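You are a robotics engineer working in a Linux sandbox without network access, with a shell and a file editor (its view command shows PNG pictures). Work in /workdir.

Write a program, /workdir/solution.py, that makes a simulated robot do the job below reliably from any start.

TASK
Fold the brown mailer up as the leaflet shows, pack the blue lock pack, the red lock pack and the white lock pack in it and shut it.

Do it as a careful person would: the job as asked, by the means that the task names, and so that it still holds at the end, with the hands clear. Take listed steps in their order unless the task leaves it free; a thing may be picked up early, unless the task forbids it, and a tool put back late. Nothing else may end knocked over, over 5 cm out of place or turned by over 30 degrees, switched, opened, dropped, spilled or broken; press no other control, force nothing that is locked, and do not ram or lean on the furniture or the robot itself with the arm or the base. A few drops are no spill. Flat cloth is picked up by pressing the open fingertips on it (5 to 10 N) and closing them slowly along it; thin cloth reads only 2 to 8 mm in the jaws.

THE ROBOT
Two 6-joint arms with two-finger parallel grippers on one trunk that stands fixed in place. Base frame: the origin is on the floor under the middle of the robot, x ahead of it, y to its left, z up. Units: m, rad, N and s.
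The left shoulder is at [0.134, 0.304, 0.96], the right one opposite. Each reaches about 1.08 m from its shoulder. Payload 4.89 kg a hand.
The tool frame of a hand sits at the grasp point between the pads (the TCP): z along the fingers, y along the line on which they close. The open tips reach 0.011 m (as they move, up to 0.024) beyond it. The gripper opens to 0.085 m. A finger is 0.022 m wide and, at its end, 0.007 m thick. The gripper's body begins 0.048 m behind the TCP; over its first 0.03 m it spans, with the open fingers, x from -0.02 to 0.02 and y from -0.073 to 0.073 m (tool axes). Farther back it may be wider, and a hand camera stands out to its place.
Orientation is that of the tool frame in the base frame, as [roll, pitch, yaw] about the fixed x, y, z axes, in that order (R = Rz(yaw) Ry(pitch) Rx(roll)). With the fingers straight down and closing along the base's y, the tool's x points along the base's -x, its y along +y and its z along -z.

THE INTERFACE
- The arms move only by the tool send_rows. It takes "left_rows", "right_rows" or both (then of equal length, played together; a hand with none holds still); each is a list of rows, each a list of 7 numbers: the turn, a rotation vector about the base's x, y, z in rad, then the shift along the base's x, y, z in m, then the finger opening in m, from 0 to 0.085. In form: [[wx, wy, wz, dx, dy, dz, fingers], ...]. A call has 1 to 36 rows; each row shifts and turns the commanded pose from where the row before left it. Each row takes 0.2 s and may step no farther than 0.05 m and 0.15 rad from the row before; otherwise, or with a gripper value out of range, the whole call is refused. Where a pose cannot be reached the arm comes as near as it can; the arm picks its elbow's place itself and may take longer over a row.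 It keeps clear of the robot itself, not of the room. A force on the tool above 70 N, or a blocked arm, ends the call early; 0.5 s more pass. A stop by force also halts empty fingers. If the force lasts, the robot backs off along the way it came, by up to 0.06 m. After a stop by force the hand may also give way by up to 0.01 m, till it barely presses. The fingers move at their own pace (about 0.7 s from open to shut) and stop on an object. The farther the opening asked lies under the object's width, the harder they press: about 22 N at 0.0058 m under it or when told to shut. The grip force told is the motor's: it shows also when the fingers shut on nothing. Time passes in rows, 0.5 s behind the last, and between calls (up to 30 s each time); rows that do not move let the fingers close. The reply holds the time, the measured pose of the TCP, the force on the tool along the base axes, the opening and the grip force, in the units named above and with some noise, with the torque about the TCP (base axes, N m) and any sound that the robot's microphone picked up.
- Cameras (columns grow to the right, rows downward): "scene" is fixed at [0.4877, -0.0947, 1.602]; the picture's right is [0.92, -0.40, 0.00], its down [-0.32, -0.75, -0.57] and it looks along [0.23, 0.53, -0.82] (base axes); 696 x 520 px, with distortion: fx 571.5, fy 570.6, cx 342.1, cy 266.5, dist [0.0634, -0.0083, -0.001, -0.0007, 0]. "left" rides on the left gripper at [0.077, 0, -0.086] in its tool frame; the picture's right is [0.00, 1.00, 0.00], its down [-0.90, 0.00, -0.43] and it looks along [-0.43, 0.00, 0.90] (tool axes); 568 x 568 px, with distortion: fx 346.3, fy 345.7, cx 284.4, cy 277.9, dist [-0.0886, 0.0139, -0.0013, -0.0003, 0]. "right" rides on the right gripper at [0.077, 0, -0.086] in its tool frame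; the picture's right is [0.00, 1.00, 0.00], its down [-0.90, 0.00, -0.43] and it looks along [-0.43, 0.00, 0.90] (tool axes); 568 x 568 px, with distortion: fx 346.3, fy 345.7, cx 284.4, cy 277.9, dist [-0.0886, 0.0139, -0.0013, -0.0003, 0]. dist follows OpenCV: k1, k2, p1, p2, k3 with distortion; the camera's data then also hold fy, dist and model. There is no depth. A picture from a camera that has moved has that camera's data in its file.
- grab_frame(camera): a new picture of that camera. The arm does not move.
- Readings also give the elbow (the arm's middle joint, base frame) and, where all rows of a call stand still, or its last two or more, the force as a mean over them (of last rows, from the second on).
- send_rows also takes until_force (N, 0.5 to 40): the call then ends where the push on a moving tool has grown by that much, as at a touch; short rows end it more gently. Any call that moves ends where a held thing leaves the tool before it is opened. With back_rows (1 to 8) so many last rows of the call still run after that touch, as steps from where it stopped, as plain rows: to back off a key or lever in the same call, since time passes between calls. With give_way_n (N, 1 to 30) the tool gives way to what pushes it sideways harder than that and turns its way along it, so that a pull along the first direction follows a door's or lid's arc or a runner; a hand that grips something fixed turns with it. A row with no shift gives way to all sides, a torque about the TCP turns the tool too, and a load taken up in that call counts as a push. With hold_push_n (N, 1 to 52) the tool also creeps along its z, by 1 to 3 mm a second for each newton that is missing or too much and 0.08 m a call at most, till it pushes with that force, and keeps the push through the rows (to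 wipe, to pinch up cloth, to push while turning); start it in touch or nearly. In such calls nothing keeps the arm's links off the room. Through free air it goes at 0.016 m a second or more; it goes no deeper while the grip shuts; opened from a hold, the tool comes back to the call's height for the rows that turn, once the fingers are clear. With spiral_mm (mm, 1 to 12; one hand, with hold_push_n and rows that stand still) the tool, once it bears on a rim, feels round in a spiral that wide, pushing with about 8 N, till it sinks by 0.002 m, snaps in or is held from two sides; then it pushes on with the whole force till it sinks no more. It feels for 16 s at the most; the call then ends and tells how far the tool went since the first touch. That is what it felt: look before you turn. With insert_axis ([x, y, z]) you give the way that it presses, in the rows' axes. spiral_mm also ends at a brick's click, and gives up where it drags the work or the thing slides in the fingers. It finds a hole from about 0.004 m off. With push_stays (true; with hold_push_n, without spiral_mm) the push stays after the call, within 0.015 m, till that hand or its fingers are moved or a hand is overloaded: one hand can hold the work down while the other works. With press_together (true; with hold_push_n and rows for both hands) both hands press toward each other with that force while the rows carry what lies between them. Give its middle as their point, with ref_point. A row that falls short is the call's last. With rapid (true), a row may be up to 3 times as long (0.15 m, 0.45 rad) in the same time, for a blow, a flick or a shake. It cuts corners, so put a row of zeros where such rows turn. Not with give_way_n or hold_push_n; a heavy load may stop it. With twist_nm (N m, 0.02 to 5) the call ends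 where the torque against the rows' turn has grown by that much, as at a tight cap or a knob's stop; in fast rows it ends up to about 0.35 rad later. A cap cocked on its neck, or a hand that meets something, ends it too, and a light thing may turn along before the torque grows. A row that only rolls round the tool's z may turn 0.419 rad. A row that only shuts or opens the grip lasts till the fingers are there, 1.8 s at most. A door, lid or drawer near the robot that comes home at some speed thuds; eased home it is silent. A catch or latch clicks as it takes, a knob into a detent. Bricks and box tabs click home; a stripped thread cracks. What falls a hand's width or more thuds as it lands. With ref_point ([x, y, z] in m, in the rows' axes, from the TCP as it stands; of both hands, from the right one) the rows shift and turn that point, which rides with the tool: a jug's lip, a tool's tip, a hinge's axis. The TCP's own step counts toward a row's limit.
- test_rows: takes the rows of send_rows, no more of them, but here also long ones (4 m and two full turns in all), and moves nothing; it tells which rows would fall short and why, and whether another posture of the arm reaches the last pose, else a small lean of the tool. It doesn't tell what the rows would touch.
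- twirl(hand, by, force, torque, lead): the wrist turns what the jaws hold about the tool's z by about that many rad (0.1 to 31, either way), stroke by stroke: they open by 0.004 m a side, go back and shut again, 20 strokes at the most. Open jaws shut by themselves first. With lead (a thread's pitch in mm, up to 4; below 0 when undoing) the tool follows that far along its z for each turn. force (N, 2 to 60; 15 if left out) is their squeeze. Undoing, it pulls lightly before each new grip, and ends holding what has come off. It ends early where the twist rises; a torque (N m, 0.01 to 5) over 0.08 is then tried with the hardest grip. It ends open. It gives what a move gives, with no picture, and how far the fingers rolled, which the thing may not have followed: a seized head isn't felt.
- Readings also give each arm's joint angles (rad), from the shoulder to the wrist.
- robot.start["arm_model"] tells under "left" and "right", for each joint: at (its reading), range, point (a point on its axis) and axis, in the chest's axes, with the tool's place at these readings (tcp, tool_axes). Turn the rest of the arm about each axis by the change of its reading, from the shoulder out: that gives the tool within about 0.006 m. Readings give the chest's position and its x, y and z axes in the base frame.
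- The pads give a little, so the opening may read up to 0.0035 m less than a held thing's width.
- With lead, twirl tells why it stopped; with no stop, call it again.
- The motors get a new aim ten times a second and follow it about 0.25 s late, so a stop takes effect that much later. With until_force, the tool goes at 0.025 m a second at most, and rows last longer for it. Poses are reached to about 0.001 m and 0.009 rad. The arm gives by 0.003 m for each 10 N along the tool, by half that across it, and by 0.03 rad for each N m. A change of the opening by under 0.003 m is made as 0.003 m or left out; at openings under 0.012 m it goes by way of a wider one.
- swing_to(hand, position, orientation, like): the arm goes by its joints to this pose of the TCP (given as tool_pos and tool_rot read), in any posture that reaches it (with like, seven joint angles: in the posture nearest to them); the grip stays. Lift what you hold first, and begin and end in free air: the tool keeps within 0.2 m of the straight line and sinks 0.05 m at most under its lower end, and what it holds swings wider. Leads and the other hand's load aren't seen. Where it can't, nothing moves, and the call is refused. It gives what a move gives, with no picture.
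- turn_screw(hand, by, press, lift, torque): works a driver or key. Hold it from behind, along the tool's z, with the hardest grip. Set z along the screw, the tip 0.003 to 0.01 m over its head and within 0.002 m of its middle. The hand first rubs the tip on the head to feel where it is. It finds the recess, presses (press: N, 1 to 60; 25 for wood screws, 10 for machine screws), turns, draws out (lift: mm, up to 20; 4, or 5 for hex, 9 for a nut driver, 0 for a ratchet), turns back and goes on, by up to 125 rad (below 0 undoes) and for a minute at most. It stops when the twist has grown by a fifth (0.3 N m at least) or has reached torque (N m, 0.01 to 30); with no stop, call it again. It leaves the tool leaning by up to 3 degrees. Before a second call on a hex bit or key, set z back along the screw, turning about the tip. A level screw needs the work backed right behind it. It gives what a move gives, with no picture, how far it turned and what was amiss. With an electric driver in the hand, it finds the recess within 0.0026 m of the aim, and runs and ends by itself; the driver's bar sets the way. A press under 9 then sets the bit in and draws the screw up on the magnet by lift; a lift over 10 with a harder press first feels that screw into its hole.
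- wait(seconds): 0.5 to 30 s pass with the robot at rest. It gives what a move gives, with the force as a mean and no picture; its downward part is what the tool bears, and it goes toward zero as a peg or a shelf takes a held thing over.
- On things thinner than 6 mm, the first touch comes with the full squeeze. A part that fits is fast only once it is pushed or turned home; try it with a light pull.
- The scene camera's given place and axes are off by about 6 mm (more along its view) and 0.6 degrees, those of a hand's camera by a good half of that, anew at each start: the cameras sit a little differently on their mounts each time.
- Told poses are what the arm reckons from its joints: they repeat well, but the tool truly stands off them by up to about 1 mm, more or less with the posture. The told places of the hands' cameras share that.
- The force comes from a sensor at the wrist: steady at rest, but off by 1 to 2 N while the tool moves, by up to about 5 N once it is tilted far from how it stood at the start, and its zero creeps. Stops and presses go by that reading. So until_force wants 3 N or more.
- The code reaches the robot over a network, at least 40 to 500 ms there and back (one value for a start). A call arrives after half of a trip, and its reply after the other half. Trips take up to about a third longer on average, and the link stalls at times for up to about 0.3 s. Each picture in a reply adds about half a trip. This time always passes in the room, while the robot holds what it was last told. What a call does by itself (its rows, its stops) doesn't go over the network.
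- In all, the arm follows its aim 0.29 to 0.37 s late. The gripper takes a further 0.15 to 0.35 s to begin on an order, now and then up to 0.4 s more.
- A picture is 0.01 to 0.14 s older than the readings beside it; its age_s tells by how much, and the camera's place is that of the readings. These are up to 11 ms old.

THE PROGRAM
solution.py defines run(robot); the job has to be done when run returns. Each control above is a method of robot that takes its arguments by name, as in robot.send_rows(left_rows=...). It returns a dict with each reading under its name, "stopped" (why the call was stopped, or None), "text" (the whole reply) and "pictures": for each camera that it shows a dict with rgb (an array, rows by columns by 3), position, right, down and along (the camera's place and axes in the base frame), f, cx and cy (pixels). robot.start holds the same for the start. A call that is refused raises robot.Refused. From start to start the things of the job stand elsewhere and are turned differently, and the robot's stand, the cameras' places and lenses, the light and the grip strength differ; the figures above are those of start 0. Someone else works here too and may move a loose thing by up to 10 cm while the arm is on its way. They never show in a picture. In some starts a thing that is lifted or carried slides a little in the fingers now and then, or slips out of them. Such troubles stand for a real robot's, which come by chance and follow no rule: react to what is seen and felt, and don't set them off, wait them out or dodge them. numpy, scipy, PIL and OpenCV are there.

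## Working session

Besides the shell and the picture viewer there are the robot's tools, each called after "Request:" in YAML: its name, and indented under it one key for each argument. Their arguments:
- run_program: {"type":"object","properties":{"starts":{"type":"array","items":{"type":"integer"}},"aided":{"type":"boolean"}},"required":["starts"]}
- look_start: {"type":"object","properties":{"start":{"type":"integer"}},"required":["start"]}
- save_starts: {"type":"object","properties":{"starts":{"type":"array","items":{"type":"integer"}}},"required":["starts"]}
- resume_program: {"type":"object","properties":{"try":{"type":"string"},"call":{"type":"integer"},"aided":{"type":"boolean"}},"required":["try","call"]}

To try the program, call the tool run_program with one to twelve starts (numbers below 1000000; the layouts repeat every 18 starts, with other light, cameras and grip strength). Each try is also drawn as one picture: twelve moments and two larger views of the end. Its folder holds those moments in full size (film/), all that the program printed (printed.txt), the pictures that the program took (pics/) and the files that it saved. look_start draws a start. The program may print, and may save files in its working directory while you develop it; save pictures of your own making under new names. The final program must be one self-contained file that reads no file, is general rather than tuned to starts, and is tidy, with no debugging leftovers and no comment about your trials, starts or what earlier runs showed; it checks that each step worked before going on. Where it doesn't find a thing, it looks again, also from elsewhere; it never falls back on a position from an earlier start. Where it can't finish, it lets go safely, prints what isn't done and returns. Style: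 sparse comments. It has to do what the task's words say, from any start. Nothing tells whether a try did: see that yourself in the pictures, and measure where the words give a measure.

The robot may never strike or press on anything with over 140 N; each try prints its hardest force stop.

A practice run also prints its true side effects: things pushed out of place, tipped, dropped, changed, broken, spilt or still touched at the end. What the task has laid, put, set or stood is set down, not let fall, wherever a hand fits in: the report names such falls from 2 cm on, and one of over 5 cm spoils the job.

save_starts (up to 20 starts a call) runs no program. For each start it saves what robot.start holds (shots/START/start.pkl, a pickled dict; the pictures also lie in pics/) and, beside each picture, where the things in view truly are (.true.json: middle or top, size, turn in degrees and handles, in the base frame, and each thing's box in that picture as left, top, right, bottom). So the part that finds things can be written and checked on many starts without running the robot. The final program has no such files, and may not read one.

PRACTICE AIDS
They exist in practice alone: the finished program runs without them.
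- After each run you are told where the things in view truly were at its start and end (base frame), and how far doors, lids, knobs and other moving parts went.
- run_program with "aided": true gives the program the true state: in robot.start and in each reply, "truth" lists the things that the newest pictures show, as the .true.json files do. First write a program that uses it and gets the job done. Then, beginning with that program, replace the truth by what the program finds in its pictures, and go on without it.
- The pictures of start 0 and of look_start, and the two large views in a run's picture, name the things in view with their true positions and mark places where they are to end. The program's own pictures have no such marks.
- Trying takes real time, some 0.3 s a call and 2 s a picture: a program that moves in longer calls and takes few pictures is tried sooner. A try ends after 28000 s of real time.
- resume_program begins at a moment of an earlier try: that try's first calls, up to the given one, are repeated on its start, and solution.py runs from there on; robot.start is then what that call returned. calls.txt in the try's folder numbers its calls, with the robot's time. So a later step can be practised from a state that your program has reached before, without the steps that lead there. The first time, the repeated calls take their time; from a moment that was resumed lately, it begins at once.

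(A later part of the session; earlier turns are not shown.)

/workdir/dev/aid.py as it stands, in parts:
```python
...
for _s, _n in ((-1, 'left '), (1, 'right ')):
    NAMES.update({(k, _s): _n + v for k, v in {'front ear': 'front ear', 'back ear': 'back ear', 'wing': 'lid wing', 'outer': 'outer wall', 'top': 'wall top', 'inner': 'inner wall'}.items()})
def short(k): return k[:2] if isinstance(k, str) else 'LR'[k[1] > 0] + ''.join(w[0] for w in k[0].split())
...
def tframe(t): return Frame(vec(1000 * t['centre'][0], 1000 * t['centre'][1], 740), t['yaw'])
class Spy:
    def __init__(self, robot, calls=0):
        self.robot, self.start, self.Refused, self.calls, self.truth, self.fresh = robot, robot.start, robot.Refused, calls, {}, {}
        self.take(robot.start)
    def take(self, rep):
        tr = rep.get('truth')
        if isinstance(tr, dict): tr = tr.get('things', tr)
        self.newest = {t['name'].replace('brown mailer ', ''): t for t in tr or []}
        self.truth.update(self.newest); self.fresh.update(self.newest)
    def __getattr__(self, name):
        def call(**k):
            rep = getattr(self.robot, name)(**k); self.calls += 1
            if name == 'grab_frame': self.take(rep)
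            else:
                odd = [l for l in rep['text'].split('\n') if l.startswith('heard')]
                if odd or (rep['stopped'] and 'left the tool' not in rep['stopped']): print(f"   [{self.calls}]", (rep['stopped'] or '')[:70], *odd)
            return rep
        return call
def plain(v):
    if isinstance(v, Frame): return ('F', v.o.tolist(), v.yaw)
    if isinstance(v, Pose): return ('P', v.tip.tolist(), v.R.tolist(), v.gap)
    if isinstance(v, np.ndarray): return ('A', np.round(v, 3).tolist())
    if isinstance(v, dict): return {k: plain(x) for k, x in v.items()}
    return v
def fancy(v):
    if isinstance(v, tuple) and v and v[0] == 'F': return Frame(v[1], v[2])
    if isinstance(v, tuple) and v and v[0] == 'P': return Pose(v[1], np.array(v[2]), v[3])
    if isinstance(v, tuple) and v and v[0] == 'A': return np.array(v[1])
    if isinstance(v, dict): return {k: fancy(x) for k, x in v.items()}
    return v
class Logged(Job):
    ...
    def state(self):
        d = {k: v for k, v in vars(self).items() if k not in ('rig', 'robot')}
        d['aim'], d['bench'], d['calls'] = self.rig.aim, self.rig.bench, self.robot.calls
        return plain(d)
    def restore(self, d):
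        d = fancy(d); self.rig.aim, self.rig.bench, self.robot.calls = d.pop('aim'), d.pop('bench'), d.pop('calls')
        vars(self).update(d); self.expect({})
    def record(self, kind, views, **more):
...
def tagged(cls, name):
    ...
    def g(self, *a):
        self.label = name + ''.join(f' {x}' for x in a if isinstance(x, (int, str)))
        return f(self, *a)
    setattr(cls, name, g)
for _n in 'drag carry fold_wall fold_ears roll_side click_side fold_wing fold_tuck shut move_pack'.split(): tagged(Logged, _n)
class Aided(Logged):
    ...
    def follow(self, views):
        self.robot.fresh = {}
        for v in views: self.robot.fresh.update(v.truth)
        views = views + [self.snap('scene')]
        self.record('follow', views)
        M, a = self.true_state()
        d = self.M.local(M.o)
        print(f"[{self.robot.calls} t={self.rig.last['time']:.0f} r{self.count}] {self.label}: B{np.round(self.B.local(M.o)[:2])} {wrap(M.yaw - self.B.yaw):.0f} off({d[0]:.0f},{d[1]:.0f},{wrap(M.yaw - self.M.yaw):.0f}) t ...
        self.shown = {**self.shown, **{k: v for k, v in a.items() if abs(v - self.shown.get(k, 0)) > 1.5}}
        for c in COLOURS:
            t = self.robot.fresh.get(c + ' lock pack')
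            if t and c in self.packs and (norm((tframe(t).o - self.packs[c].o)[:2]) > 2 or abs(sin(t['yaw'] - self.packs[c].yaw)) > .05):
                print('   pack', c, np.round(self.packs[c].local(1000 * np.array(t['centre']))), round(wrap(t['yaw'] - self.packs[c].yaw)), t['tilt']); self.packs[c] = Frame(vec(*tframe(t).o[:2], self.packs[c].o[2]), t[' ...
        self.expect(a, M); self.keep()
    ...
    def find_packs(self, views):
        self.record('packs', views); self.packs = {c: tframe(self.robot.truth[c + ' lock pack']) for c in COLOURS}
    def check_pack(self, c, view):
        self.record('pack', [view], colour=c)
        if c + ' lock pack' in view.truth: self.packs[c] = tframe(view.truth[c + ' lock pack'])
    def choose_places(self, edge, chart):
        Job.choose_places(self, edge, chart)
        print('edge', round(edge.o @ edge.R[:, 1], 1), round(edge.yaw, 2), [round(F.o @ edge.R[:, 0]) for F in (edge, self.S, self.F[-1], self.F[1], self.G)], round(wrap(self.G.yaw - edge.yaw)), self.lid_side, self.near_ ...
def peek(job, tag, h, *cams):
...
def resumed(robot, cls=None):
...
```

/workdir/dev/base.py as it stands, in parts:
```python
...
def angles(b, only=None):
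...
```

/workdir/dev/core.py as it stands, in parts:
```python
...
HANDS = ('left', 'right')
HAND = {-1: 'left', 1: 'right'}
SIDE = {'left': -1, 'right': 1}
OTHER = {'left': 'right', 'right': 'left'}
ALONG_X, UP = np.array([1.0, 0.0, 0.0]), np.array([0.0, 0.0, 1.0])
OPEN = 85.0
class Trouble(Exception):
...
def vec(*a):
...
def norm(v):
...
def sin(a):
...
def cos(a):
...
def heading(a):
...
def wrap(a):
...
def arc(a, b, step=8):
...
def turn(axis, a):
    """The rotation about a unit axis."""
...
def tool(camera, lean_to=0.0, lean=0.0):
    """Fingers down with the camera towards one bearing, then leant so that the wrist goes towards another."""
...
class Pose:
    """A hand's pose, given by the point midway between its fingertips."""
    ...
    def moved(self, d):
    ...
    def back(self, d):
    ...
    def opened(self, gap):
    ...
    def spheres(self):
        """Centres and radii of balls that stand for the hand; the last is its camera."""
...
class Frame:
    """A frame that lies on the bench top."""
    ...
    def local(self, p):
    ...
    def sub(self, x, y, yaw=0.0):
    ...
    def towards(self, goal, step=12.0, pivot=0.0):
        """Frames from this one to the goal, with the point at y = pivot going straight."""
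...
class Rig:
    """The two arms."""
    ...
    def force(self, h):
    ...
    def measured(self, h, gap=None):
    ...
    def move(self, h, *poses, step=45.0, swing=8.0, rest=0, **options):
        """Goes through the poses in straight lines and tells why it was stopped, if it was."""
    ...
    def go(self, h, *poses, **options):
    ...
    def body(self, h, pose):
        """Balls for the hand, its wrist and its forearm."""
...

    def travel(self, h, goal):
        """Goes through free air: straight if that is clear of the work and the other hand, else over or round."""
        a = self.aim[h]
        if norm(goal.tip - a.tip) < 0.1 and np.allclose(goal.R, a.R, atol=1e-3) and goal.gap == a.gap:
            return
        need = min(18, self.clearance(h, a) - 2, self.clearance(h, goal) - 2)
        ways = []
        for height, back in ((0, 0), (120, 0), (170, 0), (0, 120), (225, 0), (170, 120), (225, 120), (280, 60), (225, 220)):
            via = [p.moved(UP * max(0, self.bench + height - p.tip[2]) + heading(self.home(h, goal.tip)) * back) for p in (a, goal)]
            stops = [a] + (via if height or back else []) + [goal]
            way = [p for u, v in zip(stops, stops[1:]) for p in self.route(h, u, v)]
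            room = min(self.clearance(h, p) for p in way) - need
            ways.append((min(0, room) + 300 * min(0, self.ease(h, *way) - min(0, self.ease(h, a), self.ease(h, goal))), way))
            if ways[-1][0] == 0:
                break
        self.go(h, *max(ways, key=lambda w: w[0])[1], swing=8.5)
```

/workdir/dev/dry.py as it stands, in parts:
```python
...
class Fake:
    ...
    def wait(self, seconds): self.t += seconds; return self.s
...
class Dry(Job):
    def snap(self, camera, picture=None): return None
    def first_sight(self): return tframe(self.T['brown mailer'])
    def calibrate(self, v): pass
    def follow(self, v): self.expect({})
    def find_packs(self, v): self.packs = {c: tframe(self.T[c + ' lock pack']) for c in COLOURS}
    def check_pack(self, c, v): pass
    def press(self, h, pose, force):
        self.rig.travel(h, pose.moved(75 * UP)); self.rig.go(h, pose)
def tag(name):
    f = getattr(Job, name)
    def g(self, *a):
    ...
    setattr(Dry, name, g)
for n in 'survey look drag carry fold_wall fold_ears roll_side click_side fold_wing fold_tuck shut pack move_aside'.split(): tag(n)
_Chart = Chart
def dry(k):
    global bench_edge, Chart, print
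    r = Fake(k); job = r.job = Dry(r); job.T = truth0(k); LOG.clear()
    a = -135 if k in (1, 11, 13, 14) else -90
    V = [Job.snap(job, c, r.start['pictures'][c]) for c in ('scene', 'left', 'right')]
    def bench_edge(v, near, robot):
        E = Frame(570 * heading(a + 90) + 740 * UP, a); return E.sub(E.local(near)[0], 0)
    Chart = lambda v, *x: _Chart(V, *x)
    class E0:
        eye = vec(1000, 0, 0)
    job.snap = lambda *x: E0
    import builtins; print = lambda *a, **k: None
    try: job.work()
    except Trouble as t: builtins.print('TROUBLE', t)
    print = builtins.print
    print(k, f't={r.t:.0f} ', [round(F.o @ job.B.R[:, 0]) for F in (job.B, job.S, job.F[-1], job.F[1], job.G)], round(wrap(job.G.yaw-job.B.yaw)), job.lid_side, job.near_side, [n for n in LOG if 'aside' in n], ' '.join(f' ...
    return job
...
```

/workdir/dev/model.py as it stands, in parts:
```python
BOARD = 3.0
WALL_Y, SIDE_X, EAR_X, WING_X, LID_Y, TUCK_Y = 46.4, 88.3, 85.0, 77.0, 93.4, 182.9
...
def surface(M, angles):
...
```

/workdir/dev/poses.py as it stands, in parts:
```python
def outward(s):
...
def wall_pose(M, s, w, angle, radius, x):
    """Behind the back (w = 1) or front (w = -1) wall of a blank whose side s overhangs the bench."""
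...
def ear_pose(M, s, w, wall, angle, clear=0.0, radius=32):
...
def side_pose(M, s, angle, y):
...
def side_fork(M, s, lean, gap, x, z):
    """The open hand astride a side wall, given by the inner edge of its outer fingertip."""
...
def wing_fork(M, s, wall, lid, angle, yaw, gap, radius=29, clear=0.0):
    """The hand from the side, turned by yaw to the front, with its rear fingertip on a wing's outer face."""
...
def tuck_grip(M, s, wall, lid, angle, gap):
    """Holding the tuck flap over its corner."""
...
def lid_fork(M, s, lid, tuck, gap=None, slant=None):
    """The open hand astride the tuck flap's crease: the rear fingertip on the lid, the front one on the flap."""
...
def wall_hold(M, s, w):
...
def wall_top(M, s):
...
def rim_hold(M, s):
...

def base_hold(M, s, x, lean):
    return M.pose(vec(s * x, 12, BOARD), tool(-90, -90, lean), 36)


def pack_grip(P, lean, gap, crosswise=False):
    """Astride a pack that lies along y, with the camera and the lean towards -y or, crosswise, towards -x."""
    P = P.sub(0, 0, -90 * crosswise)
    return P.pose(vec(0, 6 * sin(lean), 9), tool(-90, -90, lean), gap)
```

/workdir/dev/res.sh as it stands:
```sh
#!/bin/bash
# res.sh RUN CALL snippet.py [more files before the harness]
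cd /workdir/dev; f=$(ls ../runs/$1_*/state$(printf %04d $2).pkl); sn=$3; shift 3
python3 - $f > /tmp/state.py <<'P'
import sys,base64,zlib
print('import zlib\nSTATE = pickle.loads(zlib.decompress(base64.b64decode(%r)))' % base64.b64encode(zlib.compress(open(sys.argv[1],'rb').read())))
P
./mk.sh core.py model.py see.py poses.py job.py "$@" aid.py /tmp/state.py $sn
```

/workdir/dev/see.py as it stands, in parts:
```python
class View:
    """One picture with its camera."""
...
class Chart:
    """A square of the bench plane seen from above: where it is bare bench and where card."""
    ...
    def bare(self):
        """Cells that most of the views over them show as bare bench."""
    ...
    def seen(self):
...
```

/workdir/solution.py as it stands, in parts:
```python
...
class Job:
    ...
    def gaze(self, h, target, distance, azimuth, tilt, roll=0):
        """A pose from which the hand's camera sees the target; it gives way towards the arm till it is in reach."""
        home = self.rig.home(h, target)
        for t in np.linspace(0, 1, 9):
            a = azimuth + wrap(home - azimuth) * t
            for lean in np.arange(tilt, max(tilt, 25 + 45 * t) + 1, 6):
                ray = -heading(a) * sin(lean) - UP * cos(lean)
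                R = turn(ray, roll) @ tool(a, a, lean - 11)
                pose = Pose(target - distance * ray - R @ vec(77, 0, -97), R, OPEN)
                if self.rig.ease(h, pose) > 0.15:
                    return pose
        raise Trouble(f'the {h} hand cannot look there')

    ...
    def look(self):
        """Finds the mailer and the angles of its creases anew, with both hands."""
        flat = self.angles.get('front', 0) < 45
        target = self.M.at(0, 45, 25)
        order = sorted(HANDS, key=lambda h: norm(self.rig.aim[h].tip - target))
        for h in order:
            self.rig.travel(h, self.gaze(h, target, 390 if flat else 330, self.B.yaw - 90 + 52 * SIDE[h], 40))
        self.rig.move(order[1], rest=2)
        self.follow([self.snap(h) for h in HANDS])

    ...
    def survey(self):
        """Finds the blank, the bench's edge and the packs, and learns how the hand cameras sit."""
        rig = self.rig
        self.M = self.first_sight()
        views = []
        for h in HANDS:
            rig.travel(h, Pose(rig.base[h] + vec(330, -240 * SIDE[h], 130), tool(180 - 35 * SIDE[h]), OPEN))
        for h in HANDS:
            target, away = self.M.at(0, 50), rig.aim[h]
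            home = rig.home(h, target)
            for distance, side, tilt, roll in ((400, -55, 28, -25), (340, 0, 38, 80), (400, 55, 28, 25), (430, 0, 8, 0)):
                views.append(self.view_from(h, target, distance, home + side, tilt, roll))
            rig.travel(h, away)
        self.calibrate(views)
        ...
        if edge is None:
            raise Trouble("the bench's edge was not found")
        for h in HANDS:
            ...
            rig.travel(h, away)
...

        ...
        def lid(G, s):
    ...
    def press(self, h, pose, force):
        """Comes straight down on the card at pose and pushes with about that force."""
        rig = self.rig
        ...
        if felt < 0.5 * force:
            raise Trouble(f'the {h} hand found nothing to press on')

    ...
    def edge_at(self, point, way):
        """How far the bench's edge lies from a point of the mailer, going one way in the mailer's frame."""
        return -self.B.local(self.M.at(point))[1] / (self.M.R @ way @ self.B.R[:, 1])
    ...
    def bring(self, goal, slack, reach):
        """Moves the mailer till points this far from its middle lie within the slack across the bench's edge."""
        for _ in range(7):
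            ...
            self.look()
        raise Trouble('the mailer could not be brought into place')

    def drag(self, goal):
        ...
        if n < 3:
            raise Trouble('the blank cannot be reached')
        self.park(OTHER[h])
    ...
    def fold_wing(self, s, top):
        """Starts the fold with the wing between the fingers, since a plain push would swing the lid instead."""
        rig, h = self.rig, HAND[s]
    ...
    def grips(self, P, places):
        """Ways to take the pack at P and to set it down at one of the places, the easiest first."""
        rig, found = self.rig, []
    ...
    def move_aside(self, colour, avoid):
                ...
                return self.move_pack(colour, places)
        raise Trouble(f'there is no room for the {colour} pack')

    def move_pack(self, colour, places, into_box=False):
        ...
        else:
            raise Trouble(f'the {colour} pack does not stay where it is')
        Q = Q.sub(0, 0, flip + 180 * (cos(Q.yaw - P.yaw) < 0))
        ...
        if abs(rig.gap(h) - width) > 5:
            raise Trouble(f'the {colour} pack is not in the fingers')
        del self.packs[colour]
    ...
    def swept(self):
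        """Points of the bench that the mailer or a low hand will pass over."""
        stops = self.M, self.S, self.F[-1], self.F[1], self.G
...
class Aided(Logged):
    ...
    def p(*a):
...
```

```bash
cd /workdir/dev; python3 - <<'E'
s=open('poses.py').read()
a=s.index("def pack_grip(")
s=s[:a]+'''def pack_grip(P, lean, gap, crosswise=False, height=10):
    """Astride a pack that lies along y, with the camera and the lean towards -y or, crosswise, towards -x."""
    P = P.sub(0, 0, -90 * crosswise)
    return P.pose(vec(0, 6 * sin(lean), height), tool(-90, -90, lean), gap)


def wall_reach(S, s):
    """The farthest poses of a stage, with the side of the hand that takes them."""
    yield s, (wall_pose(S, s, 1, -10, 160, 59).back(70), *(wall_pose(S, s, 1, *key) for key in ((-10, 160, 59), (98, 135, 10), (101, 35, -10))))
    yield -s, (wall_pose(S, s, -1, -30, 42, 59).back(70), wall_pose(S, s, -1, 158, 35, 59))
    for w in (-1, 1):
        yield -s * w, (wall_hold(S, s, w), wall_hold(S, s, w).moved(90 * UP))


def side_reach(F, side):
    for s in (side,) if side else (-1, 1):
        for pose in (side_pose(F, s, -20, -36), side_fork(F, s, 45, 40, 126, 44), ear_pose(F, s, 1, 90, -20), ear_pose(F, s, -1, 90, -20)):
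            yield s, (pose, pose.back(60))
        yield -s, (base_hold(F, -s, 12), base_hold(F, -s, 12).moved(90 * UP))
        yield s, (wall_top(F, s), wall_top(F, s).moved(50 * UP))


def shut_reach(G, s):
    yield s, (lid_fork(G, s, -38, 0, 72, 100).back(55), lid_fork(G, s, 72, 108))
    yield -s, (rim_hold(G, -s), rim_hold(G, -s).moved(50 * UP))


def lid_reach(G, near):
    for s in (-1, 1):
        yield s, (wing_fork(G, s, 88, -30, 32, 32, 52, 14, 31), wing_fork(G, s, 88, -30, 160, 32, 30), wing_fork(G, s, 88, -30, 80, 32, 30).back(70))
        yield s, (base_hold(G, s, 27), base_hold(G, s, 27).moved(90 * UP))
    yield near, (tuck_grip(G, near, 88, -24, 0, 7).back(60), tuck_grip(G, near, 88, -38, 55, 7), tuck_grip(G, near, 88, -52, 112, 7))
    yield from shut_reach(G, near)
'''
s=s.replace("""def base_hold(M, s, x, lean):
    return M.pose(vec(s * x, 12, BOARD)""","""def base_hold(M, s, lean):
    return M.pose(vec(s * 22, 12, BOARD)""")
open('poses.py','w').write(s)
E
cat > job.py <<'E'


class Job:
    """M is the mailer's frame: x along the creases of its front and back walls, y towards its lid. B lies on the bench's edge."""

    def __init__(self, robot):
        self.rig, self.robot = Rig(robot), robot
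        self.rig.bench = BENCH_GUESS
        self.mounts = {c: np.zeros(6) for c in HANDS + ('scene',)}
        self.M, self.B, self.angles, self.packs, self.packed, self.locked = None, None, {}, {}, [], []

    # Looking

    def snap(self, camera):
        balls = [self.rig.body(h, self.rig.measured(h)) for h in HANDS]
        screens = np.vstack([b[0] for b in balls]), np.concatenate([b[1] for b in balls])
        return View(self.robot.grab_frame(camera=camera)['pictures'][camera], camera, self.mounts[camera], screens)

    def gaze(self, h, target, distance, azimuth, tilt, roll=0):
        """A pose from which the hand's camera sees the target; it gives way towards the arm till it is in reach."""
        home = self.rig.home(h, target)
        for t in np.linspace(0, 1, 9):
            a = azimuth + wrap(home - azimuth) * t
            for lean in np.arange(tilt, max(tilt, 25 + 45 * t) + 1, 6):
                ray = -heading(a) * sin(lean) - UP * cos(lean)
                R = turn(ray, roll) @ tool(a, a, lean - 11)
                pose = Pose(target - distance * ray - R @ vec(77, 0, -97), R, OPEN)
                if self.rig.ease(h, pose) > 0.15:
                    return pose
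        raise Trouble(f'the {h} hand cannot look there')

    def view_from(self, h, *where):
        self.rig.travel(h, self.gaze(h, *where))
        self.rig.move(h, rest=2)
        return self.snap(h)

    def park(self, h):
        self.rig.travel(h, self.parking[h])

    def look(self):
        """Finds the mailer and the angles of its creases anew, with both hands."""
        target, distance = self.M.at(0, 45, 25), 390 if self.angles.get('front', 0) < 45 else 330
        order = sorted(HANDS, key=lambda h: norm(self.rig.aim[h].tip - target))
        for h in order:
            self.rig.travel(h, self.gaze(h, target, distance, self.B.yaw - 90 + 52 * SIDE[h], 40))
        self.rig.move(order[1], rest=2)
        self.follow([self.snap(h) for h in HANDS])

    def expect(self, angles, M=None):
        self.angles.update(angles)
        self.M = M or self.M
        packs = [P.at(0, y, P.height) for P in self.packs.values() for y in (-20, 0, 20)]
        self.rig.keep_off = np.vstack([surface(self.M, self.angles)] + packs)

    def survey(self):
        """Finds the blank, the bench's edge and the packs, and learns how the hand cameras sit."""
        rig, views = self.rig, []
        away = {h: Pose(rig.base[h] + vec(330, -240 * SIDE[h], 130), tool(180 - 35 * SIDE[h]), OPEN) for h in HANDS}
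        for h in HANDS:
            rig.travel(h, away[h])
        self.M = self.first_sight()
        for h in HANDS:
            target = self.M.at(0, 50)
            for distance, side, tilt, roll in ((400, -55, 28, -25), (340, 0, 38, 80), (400, 55, 28, 25), (430, 0, 8, 0)):
                views.append(self.view_from(h, target, distance, rig.home(h, target) + side, tilt, roll))
            rig.travel(h, away[h])
        self.calibrate(views)
        edge = bench_edge(views, self.M.o, vec(0, 0, rig.bench))
        if edge is None:
            raise Trouble("the bench's edge was not found")
        for h in HANDS:
            target = edge.at(SIDE[h] * 270, 170)
            views.append(self.view_from(h, target, 430, rig.home(h, target), 8))
            rig.travel(h, away[h])
        self.B = bench_edge([v for v in views if edge.local(v.eye)[1] > -10] or views, self.M.o, vec(0, 0, rig.bench)) or edge
        self.find_packs(views)
        chart = Chart(views, self.B, 560, 4.0)
        room = cv2.distanceTransform(chart.bare().astype(np.uint8), cv2.DIST_L2, 5) * chart.cell
        self.spots = chart.points[::3, ::3][room[::3, ::3] > 48]
        self.choose_places(chart)
        self.expect({})

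    def reach(self, stage, frame, s):
        return min(self.rig.ease(HAND[side], *poses) for side, poses in stage(frame, s))

    def choose_places(self, chart):
        """Picks by the arms' reach where the mailer lies for its walls (S), its sides (F) and its lid (G)."""
        B, shifts, flat = self.B, range(-120, 121, 10), surface(Frame(vec(0, 0, 0), 0), {})[::4]
        clutter = chart.points[cv2.morphologyEx((chart.seen() & ~chart.bare()).astype(np.uint8), cv2.MORPH_OPEN, np.ones((4, 4))) > 0][::3]
        loose = np.vstack([surface(self.M, {})] + [P.at(0, y) for P in self.packs.values() for y in (-25, 0, 25)])
        clutter = np.vstack([clutter[(B.local(clutter)[:, 1] > 20) & (cdist(clutter, loose).min(1) > 45)], B.at(0, 1000)])

        def pick(options, stage, outline):
            def score(option):
                frame, s, cost = option
                cramped = max(0, 45 - cdist(frame.at(outline), clutter).min())
                return min(self.reach(stage, frame, s), 0.3) - cost - abs(B.local(frame.o)[0]) / 2000 - cramped / 100
            return max(options, key=score)[:2]

        self.S, self.lid_side = pick([(B.sub(x, 35, -90 * s), s, 0) for x in shifts for s in (-1, 1)], wall_reach, flat)
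        F = pick([(B.sub(x, 11), 0, 0) for x in shifts], side_reach, flat)[0]
        self.F = {s: pick([(F, s, -0.12)] + [(B.sub(x, 11), s, 0) for x in shifts], side_reach, flat)[0] for s in (-1, 1)}
        self.G, self.near = pick([(B.sub(x, max(62, 4 + 90 * sin(abs(a)) + 48 * cos(a)), a), s, abs(a) / 500)
                                  for x in shifts[::2] for a in range(-20, 21, 5) for s in (-1, 1)], lid_reach, flat[np.abs(flat[:, 0]) < 130])
        self.parking = {h: max((self.F[SIDE[h]].pose(vec(SIDE[h] * x, y, 240), tool(40 * SIDE[h] - 90, 40 * SIDE[h] - 90, lean), OPEN)
                                for x, y, lean in ((300, -110, 25), (330, -30, 10), (250, -200, 20), (330, 30, 0))),
                               key=lambda p: min(0.3, self.rig.ease(h, p))) for h in HANDS}

    # Touching

    def press(self, h, pose, force):
        """Comes straight down on the card at pose and pushes with about that force."""
        rig = self.rig
        pose = pose.moved(11 * abs(pose.R[2, 0]) * UP)
        rig.travel(h, pose.moved((75 if pose.tip[2] < rig.bench + 25 else 40) * UP))
        rig.go(h, pose.moved(6 * UP), step=10, until_force=6)
        rig.move(h, rest=4)
        zero, depth = rig.force(h)[2], force / 2.8
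        for _ in range(4):
            rig.go(h, pose.moved(-depth * UP), step=5, rest=3)
            felt = rig.force(h)[2] - zero
            if abs(felt - force) < 0.15 * force:
                break
            depth += np.clip((force - felt) / max(1.5, felt / depth), -5, 6)
        if felt < 0.5 * force:
            raise Trouble(f'the {h} hand found nothing to press on')

    def lift(self, h, height=90):
        self.rig.move(h, self.rig.aim[h].moved(20 * UP), step=10)
        self.rig.move(h, self.rig.aim[h].moved((height - 20) * UP))

    def approach(self, h, pose, distance=70):
        """Comes in along the fingers, and no farther if they meet something."""
        self.rig.travel(h, pose.back(distance))
        self.rig.go(h, pose, step=10, until_force=8)

    def withdraw(self):
        """Takes both hands out of the work, setting down first what they carry."""
        rig = self.rig
        for h in sorted(HANDS, key=lambda h: rig.aim[h].R[2, 2], reverse=True):
            aim = rig.aim[h]
            if rig.carrying == h:
                rig.move(h, aim.moved((rig.bench + 6 - aim.tip[2]) * UP), step=8, until_force=4)
                rig.carrying = None
            if rig.last[h + '_grasp_force'] > 5 and rig.gap(h) > 1.5:
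                rig.move(h, rig.aim[h].opened(min(OPEN, rig.gap(h) + 14)), rest=4)
            if aim.tip[2] < rig.bench + 170:
                away = UP if aim.R[2, 2] < -0.8 else -aim.R[:, 2]
                rig.move(h, rig.aim[h].moved(25 * away), step=10)
                rig.move(h, rig.aim[h].moved(85 * away), step=20)

    def edge_at(self, point, way):
        """How far the bench's edge lies from a point of the mailer, going one way in the mailer's frame."""
        return -self.B.local(self.M.at(point))[1] / (self.M.R @ way @ self.B.R[:, 1])

    # Moving the mailer

    def bring(self, goal, there):
        for _ in range(8):
            if there():
                return
            (self.carry if self.angles.get('front', 0) > 60 else self.drag)(goal)
            self.look()
        raise Trouble('the mailer could not be brought into place')

    def bring_to_edge(self, goal, slack, radius):
        """Moves the mailer till points this far from its middle lie within the slack across the bench's edge."""
        def there():
            along, across, _ = (self.M.o - goal.o) @ self.B.R
            return abs(along) < 22 and abs(across) + radius * math.radians(abs(wrap(self.M.yaw - goal.yaw))) < slack
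        self.bring(goal, there)

    def bring_onto_bench(self, stage):
        def there():
            corners = self.B.local(self.M.at([(x, -WALL_Y, 0) for x in (-SIDE_X, SIDE_X)]))
            return corners[:, 1].min() > -8 and self.reach(stage, self.M, self.near) > min(0.05, self.reach(stage, self.G, self.near) - 0.1) \
                and abs(wrap(self.M.yaw - self.G.yaw)) < 25
        self.bring(self.G, there)

    def drag(self, goal):
        """Slides the flat blank with the open fingertips on one of its side walls; it lags behind their turn."""
        rig, lag = self.rig, np.clip(0.2 * wrap(goal.yaw - self.M.yaw), -12, 12)
        frames, plans = self.M.towards(goal.sub(0, 0, lag), pivot=40), []
        for h, s, camera in itertools.product(HANDS, (-1, 1), (0, 180)):
            way = []
            for F in frames:
                pose = F.pose(vec(s * 112, 0, BOARD), tool(camera), 72)
                if self.B.local(F.at(s * 112, 0))[1] < 58 or rig.ease(h, *way[-1:], pose, pose.moved(75 * UP)) < 0.1:
                    break
                way.append(pose)
            plans.append((len(way), rig.ease(h, *way), h, way))
        n, _, h, way = max(plans, key=lambda p: p[:2])
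        if n < 3:
            raise Trouble('the blank cannot be reached')
        self.park(OTHER[h])
        self.press(h, way[0], 12)
        depth = rig.aim[h].tip - way[0].tip
        rig.go(h, *[p.moved(depth) for p in way[1:]], step=12.1, rest=3)
        self.expect({}, frames[n - 1].sub(0, 0, -lag * n / len(frames)))
        self.lift(h)

    def carry(self, goal):
        """Carries the tray by its front wall; with packs in it, it slides."""
        rig, wall, frames = self.rig, self.angles['front'], self.M.towards(goal)
        x, up, lift = (22, 27, 1) if self.packed else (0, 17, 7)
        tip = vec(x, -WALL_Y - up * cos(wall), 1.5 + up * sin(wall))
        plans = [(h, [F.pose(tip, tool(camera, -90, 90 - wall), 0) for F in frames]) for h in HANDS for camera in (0, 180)]
        h, way = max(plans, key=lambda p: rig.ease(p[0], p[1][0].back(60), *p[1], p[1][-1].back(90)))
        self.park(OTHER[h])
        self.approach(h, way[0].opened(30), 60)
        rig.go(h, way[0], rest=4)
        if 1 < rig.gap(h) < 7:
            rig.carrying = h
            stopped = rig.move(h, *[p.moved(lift * UP) for p in way], way[-1], step=15, rest=2)
            rig.carrying = None
            at = min(range(len(way)), key=lambda i: norm(way[i].tip - rig.aim[h].tip))
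            self.expect({}, frames[at] if stopped else goal)
        rig.move(h, rig.aim[h].opened(30), rest=4)
        rig.go(h, rig.aim[h].back(90))

    # Folding. A crease springs back to about three fifths of its widest bend, so each is bent to `top` and held.

    def fold_wall(self, w, top):
        rig, s = self.rig, self.lid_side
        h, name, end, bite = HAND[s * w], *(('back', 176.6, 16) if w > 0 else ('front', 46, 12))
        self.bring_to_edge(self.S, 8, 200)
        M, start = self.M, self.angles.get(name, 0)
        x = min(66, self.edge_at(vec(0, w * (WALL_Y + end), 0), s * ALONG_X) + 26)
        if w > 0:
            keys = np.array([(0, 160, x), (30, 152, x), (70, 148, 50), (98, 135, 10), (101, 35, -10), (top, 35, -10)])
        else:
            keys = np.array([(5, 35, x), (55, 35, x), (105, 35, 59), (top, 35, 59)])
        keys = [a + (b - a) * t for a, b in zip(keys, keys[1:]) for t in np.arange(7) / 6]
        flap = start + min(0, self.angles.get('lid', 0)) * (w > 0)
        keys = [key for key in keys if key[0] >= min(flap - 12, 70)]
        self.park(OTHER[h])
        if flap < 15:
            self.approach(h, Pose(M.at(s * x, w * (WALL_Y + end - bite), -13.5 - bite), wall_pose(M, s, w, 0, 0, 0).R, 0), 75)
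        else:
            self.approach(h, wall_pose(M, s, w, keys[0][0] - 8, *keys[0][1:]))
        self.press(OTHER[h], wall_hold(M, s, w), 28 if w > 0 else 36)
        way = [wall_pose(M, s, w, *key) for key in keys]
        rig.go(h, *way, step=15, rest=3)
        for _ in range(4):
            short = way[-1].tip - rig.measured(h, 0).tip
            if norm(short) < 1 or norm(rig.aim[h].tip - way[-1].tip) > 15:
                break
            rig.go(h, rig.aim[h].moved(short * min(1.2, 6 / norm(short))), step=3, rest=3)
        rig.wait(7)
        rig.go(h, *[wall_pose(M, s, w, a, np.interp(a, [80, top], [28, 35]), keys[-1][2]) for a in arc(top, 75, 15)], step=10)
        ear = -33 if w > 0 else -15
        self.expect({name: 88, (name + ' ear', -1): ear, (name + ' ear', 1): ear, **({'lid': -22} if w > 0 else {})})
        rig.go(h, rig.aim[h].moved(M.R @ vec(s * 40, 120, 0)) if w > 0 else rig.aim[h].back(70))
        self.lift(OTHER[h])

    def fold_ears(self, s, top):
        rig, h = self.rig, HAND[s]
        self.bring_to_edge(self.F[s], 8, 100)
        self.park(h)
        self.press(OTHER[h], base_hold(self.M, -s, 12), 26)
        for w, name in ((1, 'back'), (-1, 'front')):
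            ear, wall = (name + ' ear', s), self.angles[name]
            if self.angles[ear] > EAR_IN:
                continue
            start = max(0, self.angles[ear] - 10)
            self.approach(h, ear_pose(self.M, s, w, wall, start, 8 + 42 * sin(max(0, -self.angles[ear])), 27), 60)
            rig.go(h, *[ear_pose(self.M, s, w, wall, a) for a in arc(start - 1, top, 12)], step=10, rest=3)
            rig.wait(4)
            rig.go(h, *[ear_pose(self.M, s, w, wall, a) for a in arc(top, 85, 20)], ear_pose(self.M, s, w, wall, 80, 6), step=12)
            self.expect({ear: 93, name: min(wall, 83)})
            rig.go(h, rig.aim[h].back(70))
        self.lift(OTHER[h])

    def roll_side(self, s):
        """Raises a side, curls it over the ears and squeezes its inner wall home."""
        rig, h = self.rig, HAND[s]
        self.bring_to_edge(self.F[s], 7, 170)
        M, start = self.M, self.angles.get(('outer', s), 0)
        curled = self.angles.get(('top', s), 0) + self.angles.get(('inner', s), 0) > 45
        y = max(-42, -self.edge_at(vec(s * 190, 0, 0), vec(0, -1, 0)) - 25)
        self.park(OTHER[h])
        if curled:
            self.approach(h, side_fork(M, s, 45, 40, 100 + 47 * cos(start), min(44, 47 * sin(start) + 4)))
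        else:
            self.approach(h, M.pose(vec(s * 171, y, -28.5), tool(-90, outward(s), 45), 0) if start < 20 else side_pose(M, s, start - 12, y), 75)
        self.press(OTHER[h], base_hold(M, -s, 12), 26)
        if not curled:
            rig.go(h, *[side_pose(M, s, a, y) for a in arc(start - 5, 88)], step=12, rest=2)
            rig.go(h, side_fork(M, s, 45, 40, 126, 44), step=7, rest=3)
        rig.go(h, side_fork(M, s, 45, 40, 105, 42), side_fork(M, s, 45, 40, 91, 33), step=6, rest=2)
        self.expect({('outer', s): 90, ('top', s): 50, ('inner', s): 10})
        self.lift(OTHER[h])
        self.park(OTHER[h])
        rig.go(h, *[side_fork(M, s, a, 40, 90.5, 33) for a in arc(45, 0, 5)], rest=2)
        rig.go(h, side_fork(M, s, 0, 34, 90.5, 14), step=5, rest=3)
        for gap, x in ((24, 90), (14, 90), (7, 88.5)):
            rig.go(h, side_fork(M, s, 0, gap, x, 14), step=2, rest=4)
        self.expect({('top', s): 76, ('inner', s): 103, ('front ear', s): 89, ('back ear', s): 89})
        rig.go(h, side_fork(M, s, 0, 36, 103, 14), rest=4)
        rig.go(h, rig.aim[h].back(70))

    def lock_side(self, s, force):
        """Presses a rolled side down till its tab clicks into the base."""
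        h, before = HAND[s], self.rig.clicks
        self.park(OTHER[h])
        self.press(h, wall_top(self.M, s), force)
        self.lift(h, 50)
        if self.rig.clicks > before:
            self.locked.append(s)
            self.expect({('top', s): 92, ('inner', s): 87, 'front': 87, 'back': 87})

    def fold_wing(self, s, top):
        """Starts the fold with the wing between the fingers, since a plain push would swing the lid instead."""
        rig, h = self.rig, HAND[s]
        self.bring_onto_bench(lid_reach)
        start = self.angles.get(('wing', s), 0)
        yaw = np.clip(start, 32, 62) if start < 70 else 32

        def fork(angle, *rest):
            return wing_fork(self.M, s, self.angles['back'], self.angles['lid'] + 8 * min(0, cos(angle)), angle, *rest)

        ready = fork(yaw, yaw, 52, 14, 31 if start < 20 else 24) if start < 70 else fork(start, yaw, 30, 27, 10)
        rig.travel(h, ready.back(70))
        self.press(OTHER[h], base_hold(self.M, -s, 27), 24)
        self.approach(h, ready)
        if start < 70:
            rig.go(h, *[fork(yaw, yaw, gap, 14, clear) for gap, clear in ((36, 20), (20, 9), (7, 2))], step=4, rest=2)
            rig.go(h, *[fork(a, a, 7, 14, 2) for a in arc(yaw, 62, 6)], fork(62, 62, 7, 25), step=5)
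            rig.go(h, *[fork(62, 62, gap, 25) for gap in (15, 23, 30)], step=2, rest=2)
            start = yaw = 62
        rig.go(h, *[fork(a, np.interp(a, [62, 100], [yaw, 32]), 30) for a in arc(start, top, 7)], step=10, rest=3)
        rig.wait(5)
        rig.go(h, *[fork(a, 32, 30) for a in arc(top, 85, 20)], fork(80, 32, 30, 29, 6), step=12)
        self.expect({('wing', s): 95})
        rig.go(h, rig.aim[h].back(70))
        self.lift(OTHER[h])

    def fold_tuck(self, top):
        """Bends the tuck flap, and with it leans the lid back out of the way of the packs."""
        rig, s = self.rig, self.near
        self.bring_onto_bench(lid_reach)
        h, start = HAND[s], self.angles.get('tuck', 0)

        def grip(angle, gap=7):
            return tuck_grip(self.M, s, self.angles['back'], np.interp(angle, [max(start, 55), top], [self.angles['lid'], -50]), angle, gap)

        rig.travel(h, grip(start, 40).back(60))
        self.press(OTHER[h], base_hold(self.M, -s, 27), 24)
        self.approach(h, grip(start, 40), 60)
        rig.go(h, grip(start), rest=4)
        rig.go(h, *[grip(a) for a in arc(start, top)], rest=2)
        rig.wait(5)
        rig.go(h, *[grip(a) for a in arc(top, 62)])
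        rig.go(h, rig.aim[h].opened(25), rest=3)
        self.expect({'tuck': 58, 'lid': -28})
        rig.go(h, rig.aim[h].back(60))
        self.lift(OTHER[h])

    def shut(self):
        """Swings the lid over with the tuck flap pinched inwards, so that the flap goes in behind the front wall."""
        rig, s = self.rig, self.near
        self.bring_onto_bench(shut_reach)
        M, h, start = self.M, HAND[s], self.angles['back'] + self.angles['lid'] - 100
        self.park(h)
        self.press(OTHER[h], rim_hold(M, -s), 24)
        self.approach(h, lid_fork(M, s, start, 0, 72, 62 - start), 55)
        rig.go(h, *[lid_fork(M, s, a, 0, 72, np.interp(a, [start, 45], [62 - start, 26])) for a in arc(start, 45)], rest=2)
        rig.go(h, *[lid_fork(M, s, 45, 0, gap, 26) for gap in arc(72, 46, 4.5)], rest=2)
        rig.go(h, *[lid_fork(M, s, 45, a) for a in np.repeat([58, 75, 88, 98, 109], 2)], rest=3)
        rig.go(h, *[lid_fork(M, s, a, 109) for a in arc(45, 72, 3)], rest=2)
        gap = rig.aim[h].gap
        rig.go(h, *[lid_fork(M, s, np.interp(a, [0, 46], [84, 72]), 109, gap, a) for a in arc(46, 0, 6)], rest=2)
        rig.go(h, M.pose(vec(s * 10, -20, 55), tool(outward(s)), gap), step=4, rest=3)
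        zero = rig.force(h)[2]
        for z in (50, 47, 44, 42):
            rig.go(h, M.pose(vec(s * 10, -20, z), tool(outward(s)), gap), step=3, rest=3)
            if rig.force(h)[2] - zero > 7:
                break
        rig.wait(4)
        self.expect({'lid': 91, 'tuck': 89, 'back': 91})
        self.lift(h)
        self.park(h)
        self.lift(OTHER[h])

    # Packs

    def grips(self, P, places):
        """Ways to take the pack at P and to set it down at one of the places, the easiest first."""
        rig, found = self.rig, []
        for crosswise, lean, h, flip, place in itertools.product((False, True), (12, 22, 32, 42), HANDS, (0, 180), places):
            take, put = pack_grip(P.sub(0, 0, flip), lean, 52, crosswise), pack_grip(place, lean, 52, crosswise)
            ease = min(rig.ease(h, take.back(80), take, take.moved(35 * UP)), rig.ease(h, put, put.moved(75 * UP)))
            if ease > 0.03:
                deep = max(0, self.B.local(take.back(80).spheres()[0])[:, 1].max() - 330)
                cramped = max(0, 4 - min(rig.room(take.back(d), 30) for d in (0, 40, 80)))
                found.append((min(ease, 0.4) - lean / 100 - deep / 200 - cramped / 15 - crosswise, h, flip, lean, crosswise, place))
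        return sorted(found, key=lambda g: -g[0])

    def move_aside(self, colour, avoid):
        """Sets a pack on the nearest bare place that is clear of the points to avoid and in easy reach."""
        spots, others = self.spots, [P.o for c, P in self.packs.items() if c != colour]
        spots = spots[(cdist(spots[:, :2], avoid[:, :2]).min(1) > 68) & (cdist(spots, others).min(1) > 95) & (self.B.local(spots)[:, 1] < 310)]
        for spot in spots[np.argsort(np.linalg.norm(spots - self.packs[colour].o, axis=1))][::4]:
            places = [Frame(spot, self.B.yaw + a) for a in (0, 45, -45, 90, -90)]
            places = [p for p in places if any(not g[4] for g in self.grips(p, [self.G]))]
            if self.grips(self.packs[colour], places):
                return self.set_down(*self.take(colour, places, True))
        raise Trouble(f'there is no room for the {colour} pack')

    def take(self, colour, places, crosswise_too):
        """Looks at a pack from close by, grips it and lifts it a little."""
        rig = self.rig
        for _ in range(4):
            P = self.packs[colour]
            found = [g for g in self.grips(P, places) if crosswise_too or not g[4]]
            if not found:
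                raise Trouble(f'the {colour} pack is out of reach')
            _, h, flip, lean, crosswise, place = found[0]
            self.park(OTHER[h])
            rig.travel(h, pack_grip(P.sub(0, 0, flip), lean, OPEN, crosswise).back(80))
            rig.move(h, rest=2)
            self.check_pack(colour, self.snap(h))
            Q = self.packs[colour]
            if norm(Q.o - P.o) < 15 and abs(sin(Q.yaw - P.yaw)) < 0.25:
                break
        else:
            raise Trouble(f'the {colour} pack does not stay where it is')
        width = PACK_LENGTH if crosswise else Q.width
        take = pack_grip(Q.sub(0, 0, flip + 180 * (cos(Q.yaw - P.yaw) < 0)), lean, min(OPEN, width + 20), crosswise, Q.height - 12)
        rig.go(h, take.back(40))
        rig.go(h, take, step=10, until_force=6)
        rig.go(h, take.opened(width - 6), rest=5)
        if abs(rig.gap(h) - width) > 4:
            raise Trouble(f'the {colour} pack is not in the fingers')
        self.packs[colour] = Pack(place.o, place.yaw, Q.width)
        self.expect({})
        rig.keep_off = rig.keep_off[np.linalg.norm(rig.keep_off - place.at(0, 0, Q.height), axis=1) > 21]
        rig.carrying = h
        rig.go(h, rig.aim[h].moved(30 * UP), step=15)
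        return h, pack_grip(place, lean, width - 6, crosswise, Q.height - 12)

    def set_down(self, h, put, slide=None):
        rig = self.rig
        if slide is None:
            rig.travel(h, put.moved(30 * UP))
        rig.move(h, put.moved(20 * UP), put.moved(-5 * UP), step=8, until_force=4)
        high = rig.measured(h, put.gap).tip[2] - put.tip[2]
        print('put', round(high, 1), round(rig.gap(h), 1))
        if high > 12:
            raise Trouble('the pack does not go down to its place')
        if slide is not None:
            rig.go(h, put.moved(slide + max(1.5, high) * UP), step=3, rest=2)
        rig.carrying = None
        rig.move(h, rig.aim[h].opened(rig.gap(h) + 6), rest=4)
        rig.go(h, rig.aim[h].moved(25 * UP), rig.aim[h].moved(45 * UP).back(50), step=15)
        self.expect({})

    def swept(self):
        """Points of the bench that the mailer or a low hand will pass over."""
        stops = self.M, self.S, self.F[-1], self.F[1], self.G
        frames = [F for a, b in zip(stops, stops[1:]) for F in a.towards(b, 25, 40 * (a is self.M))]
        flat = surface(Frame(vec(0, 0, 0), 0), {})[::3]
        hands = [F.at(s * x, y) for s, F in self.F.items() for x in range(0, 226, 25) for y in (20, 65)]
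        return np.vstack([F.at(flat) for F in frames] + hands)

    def in_the_way(self, colour):
        outline = self.packs[colour].at([(x, y, 0) for x in (-17, 17) for y in (-33, 0, 33)])
        return cdist(outline[:, :2], self.swept()[:, :2]).min() < 20

    def pack(self, colour):
        """Lifts a pack in over a side wall. The second one nudges the first outwards, to make room for the third."""
        rig, M = self.rig, self.M
        x, slide = ((-41, 0), (8, -12), (42, 0))[len(self.packed)]
        place = Frame(M.at(x, 5, BOARD), M.yaw)
        if not any(not g[4] for g in self.grips(self.packs[colour], [place])):
            self.move_aside(colour, surface(M, self.angles))
        side = np.sign(M.local(self.packs[colour].o)[0])
        h, put = self.take(colour, [place], False)
        gate = put.moved(M.R @ vec(side * 150 - x, -14, 0))
        rig.travel(h, gate.moved(27 * UP))
        rig.go(h, gate.moved(56 * UP), put.moved(56 * UP - 14 * M.R[:, 1]), put.moved(54 * UP), step=25, rest=1)
        self.set_down(h, put, slide * M.R[:, 0])
        self.packed.append(colour)

    # The job

    def step(self, name, done, act, tries=4):
        """Acts till a look shows that it is done."""
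        for attempt in range(tries):
            if done():
                return
            try:
                act(attempt)
            except Trouble as trouble:
                print(f'{name}: {trouble}')
                self.withdraw()
            self.look()
        if not done():
            raise Trouble(f'could not {name}')

    def work(self):
        def past(least, *creases):
            return lambda: all(self.angles.get(crease, 0) > least for crease in creases)

        for colour in COLOURS:
            if not self.angles:
                self.step(f'move the {colour} pack out of the way', lambda: not self.in_the_way(colour), lambda _: self.move_aside(colour, self.swept()))
        for w, wall in ((1, 'back'), (-1, 'front')):
            self.step(f'raise the {wall} wall', past(79, wall), lambda k: self.fold_wall(w, 158 + 2 * k))
        for s in (-1, 1):
            self.step(f'turn the {HAND[s]} ears in', past(EAR_IN, ('front ear', s), ('back ear', s)), lambda k: self.fold_ears(s, 162 + 3 * k))
        for s in (1, -1):
            self.step(f'roll the {HAND[s]} side over', past(62, ('outer', s), ('top', s), ('inner', s)), lambda _: self.roll_side(s))
            self.step(f'lock the {HAND[s]} side', lambda: s in self.locked, lambda k: self.lock_side(s, 24 + 8 * k))
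        self.step('fold the first wing', past(88, ('wing', -self.near)), lambda k: self.fold_wing(-self.near, 163 + 3 * k))
        self.step('fold the tuck flap', past(45, 'tuck'), lambda k: self.fold_tuck(115 + 4 * k))
        self.step('fold the second wing', past(88, ('wing', self.near)), lambda k: self.fold_wing(self.near, 163 + 3 * k))
        for colour in sorted(COLOURS, key=lambda c: self.M.local(self.packs[c].o)[0]):
            self.step(f'pack the {colour} lock pack', lambda: colour in self.packed, lambda _: self.pack(colour))
        self.step('shut the lid', past(84, 'lid'), lambda _: self.shut())


BENCH_GUESS, EAR_IN, COLOURS = 740.0, 80, ('blue', 'red', 'white')
E
python3 - <<'E'
s=open('/workdir/dev/model.py').read()
s+='''

PACK_LENGTH, PACK_WIDTH, PACK_HEIGHT = 66.0, 34.0, 22.0


class Pack(Frame):
    """A pack that lies along y, flat or on its side."""

    def __init__(self, origin, yaw, width=PACK_WIDTH):
        super().__init__(origin, yaw)
        self.width, self.height = width, PACK_WIDTH + PACK_HEIGHT - width
'''
open('/workdir/dev/model.py','w').write(s)
s=open('/workdir/dev/core.py').read()
s=s.replace('''    def travel(self, h, goal):''','''    def room(self, pose, above):
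        """How far the hand keeps from the parts of the work that stand more than this high."""
        centres, radii = pose.spheres()
        return (cdist(centres, self.keep_off[self.keep_off[:, 2] > self.bench + above]) - radii[:, None]).min(initial=100)

    def travel(self, h, goal):''')
s=s.replace("        self.go(h, *max(ways, key=lambda w: w[0])[1], swing=8.5)","""        stopped = self.move(h, *max(ways, key=lambda w: w[0])[1], swing=8.5)
        if stopped and (stopped != 'out of reach' or norm(self.aim[h].tip - goal.tip) > 30):
            raise Trouble(f'the {h} hand was stopped on its way: {stopped}')""")
open('/workdir/dev/core.py','w').write(s)
s=open('/workdir/dev/aid.py').read()
s=s.replace("    if isinstance(v, Frame): return","    if isinstance(v, Pack): return ('K', v.o.tolist(), v.yaw, v.width)\n    if isinstance(v, list): return list(v)\n    if isinstance(v, Frame): return",1)
s=s.replace("def fancy(v):\n","def fancy(v):\n    if isinstance(v, tuple) and v and v[0] == 'K': return Pack(*v[1:])\n")
s=s.replace("if k not in ('rig', 'robot')}","if k not in ('rig', 'robot') and not callable(v)}")
s=s.replace("class Spy:","def tpack(t, z=740): return Pack(vec(1000 * t['centre'][0], 1000 * t['centre'][1], z), t['yaw'], 22 if 60 < t['tilt'] < 120 else 34)\nclass Spy:")
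s=s.replace("self.packs[c] = Frame(vec(*tframe(t).o[:2], self.packs[c].o[2]), t['yaw'])","self.packs[c] = tpack(t, self.packs[c].o[2])")
s=s.replace("{c: tframe(self.robot.truth[c + ' lock pack'])","{c: tpack(self.robot.truth[c + ' lock pack'])")
s=s.replace("if c + ' lock pack' in view.truth: self.packs[c] = tframe(view.truth[c + ' lock pack'])","""T = {**self.snap('scene').truth, **view.truth}
        if c + ' lock pack' in T:
            P = tpack(T[c + ' lock pack'])
            if norm(P.o - self.packs[c].o) > 3: print('   pack moved', c, np.round(P.o - self.packs[c].o), self.robot.calls)
            self.packs[c] = P""")
s=s.replace("click_side","lock_side").replace("move_pack","pack move_aside")
s=s.replace("def first_sight(self): return","def first_sight(self): self.record('first', [self.snap('scene')]); return")
s=s.replace("""    def choose_places(self, edge, chart):
        Job.choose_places(self, edge, chart)
""","""    def choose_places(self, chart):
        Job.choose_places(self, chart); edge = self.B
""").replace("self.near_side","self.near")
s=s.replace("""        self.label = name + ''.join(f' {x}' for x in a if isinstance(x, (int, str)))
        return f(self, *a)""","""        label = self.label = name + ''.join(f' {x}' for x in a if isinstance(x, (int, str)))
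        try: return f(self, *a)
        finally: self.label = label""")
s=s.replace("vars(self).update(d); self.expect({})","vars(self).update(d); self.near = d.get('near', d.get('near_side')); self.packs = {c: P if isinstance(P, Pack) else Pack(P.o, P.yaw) for c, P in self.packs.items()}; self.expect({})")
s=s.replace("""        views = views + [self.snap('scene')]
""","""        views = views + [self.snap('scene')]
        if min(self.angles.get(('inner', s), 0) for s in (-1, 1)) > 60 or self.label.startswith('fold_wall'):
            h = HAND[self.near]; self.rig.travel(OTHER[h], self.parking[OTHER[h]]); views.append(self.view_from(h, self.M.at(0, 70, 110 if self.angles['lid'] < 45 else 40), 230, self.M.yaw - 90, 12))
""")
s=s.replace("if odd or (rep['stopped'] and 'left the tool' not in rep['stopped']): print(f\"   [{self.calls}]\", (rep['stopped'] or '')[:70], *odd)","if odd or rep['stopped']: print(f\"   [{self.calls}]\", (rep['stopped'] or '').replace('stopped in ', '').replace('the force on the tool changed by as much as was asked', 'touch')[:50], *odd)")
open('/workdir/dev/aid.py','w').write(s)
s=open('/workdir/dev/dry.py').read()
s=s.replace("{c: tframe(self.T[c + ' lock pack']) for c in COLOURS}","{c: Pack(tframe(self.T[c + ' lock pack']).o, self.T[c + ' lock pack']['yaw']) for c in COLOURS}")
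s=s.replace("click_side","lock_side").replace("job.near_side","job.near").replace("try: job.work()","try: job.survey(); job.work()")
s=s.replace("self.rig.go(h, pose)\n","self.rig.go(h, pose); self.rig.clicks += 1\n")
s=s.replace("V = [Job.snap(job, c, r.start['pictures'][c]) for c in","V = [View(r.start['pictures'][c], c, np.zeros(6), screens(job.rig)) for c in")
s=s.replace("    print = builtins.print\n","    print = builtins.print\n").replace("print = lambda *a, **k: None","print = lambda *a, **k: None if a[0] == 'put' else builtins.print(*a)")
open('/workdir/dev/dry.py','w').write(s)
E
cat > r_aided.py <<'E'
def run(robot):
    job = Aided(Spy(robot))
    try: job.survey(); job.work()
    except Trouble as t: print('FAILED', t, job.label, job.robot.calls)
E
python3 dry.py 0 1 6 13 14 10
cat > s1.py <<'E'
def run(robot):
    job = resumed(robot); job.angles['back'] = 89; job.locked = [-1, 1]
    try: job.work()
    except Trouble as t: print('FAILED', t, job.label, job.robot.calls)
E
./res.sh 029 321 s1.py
```

```text
0 t=685  [-376, -376, -346, -346, -356] 0 -1 -1 [] shut:0.46/-4
1 t=756  [-425, -425, -335, -445, -405] 15 -1 1 ['move_asidere'] shut:0.19/-4
6 t=679  [356, 356, 346, 346, 356] 0 1 1 [] shut:0.46/-4
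13 t=744  [-402, -402, -302, -442, -402] 15 -1 1 ['move_asidere'] packbl:0.27/-1 packre:0.16/-1 shut:0.21/-4
14 t=782  [-413, -413, -303, -443, -413] 15 -1 1 ['move_asidebl', 'move_asidere'] shut:0.10/-4
10 t=685  [-336, -336, -336, -336, -336] 0 -1 -1 [] packwh:0.43/112/back-11 shut:0.46/-4
```

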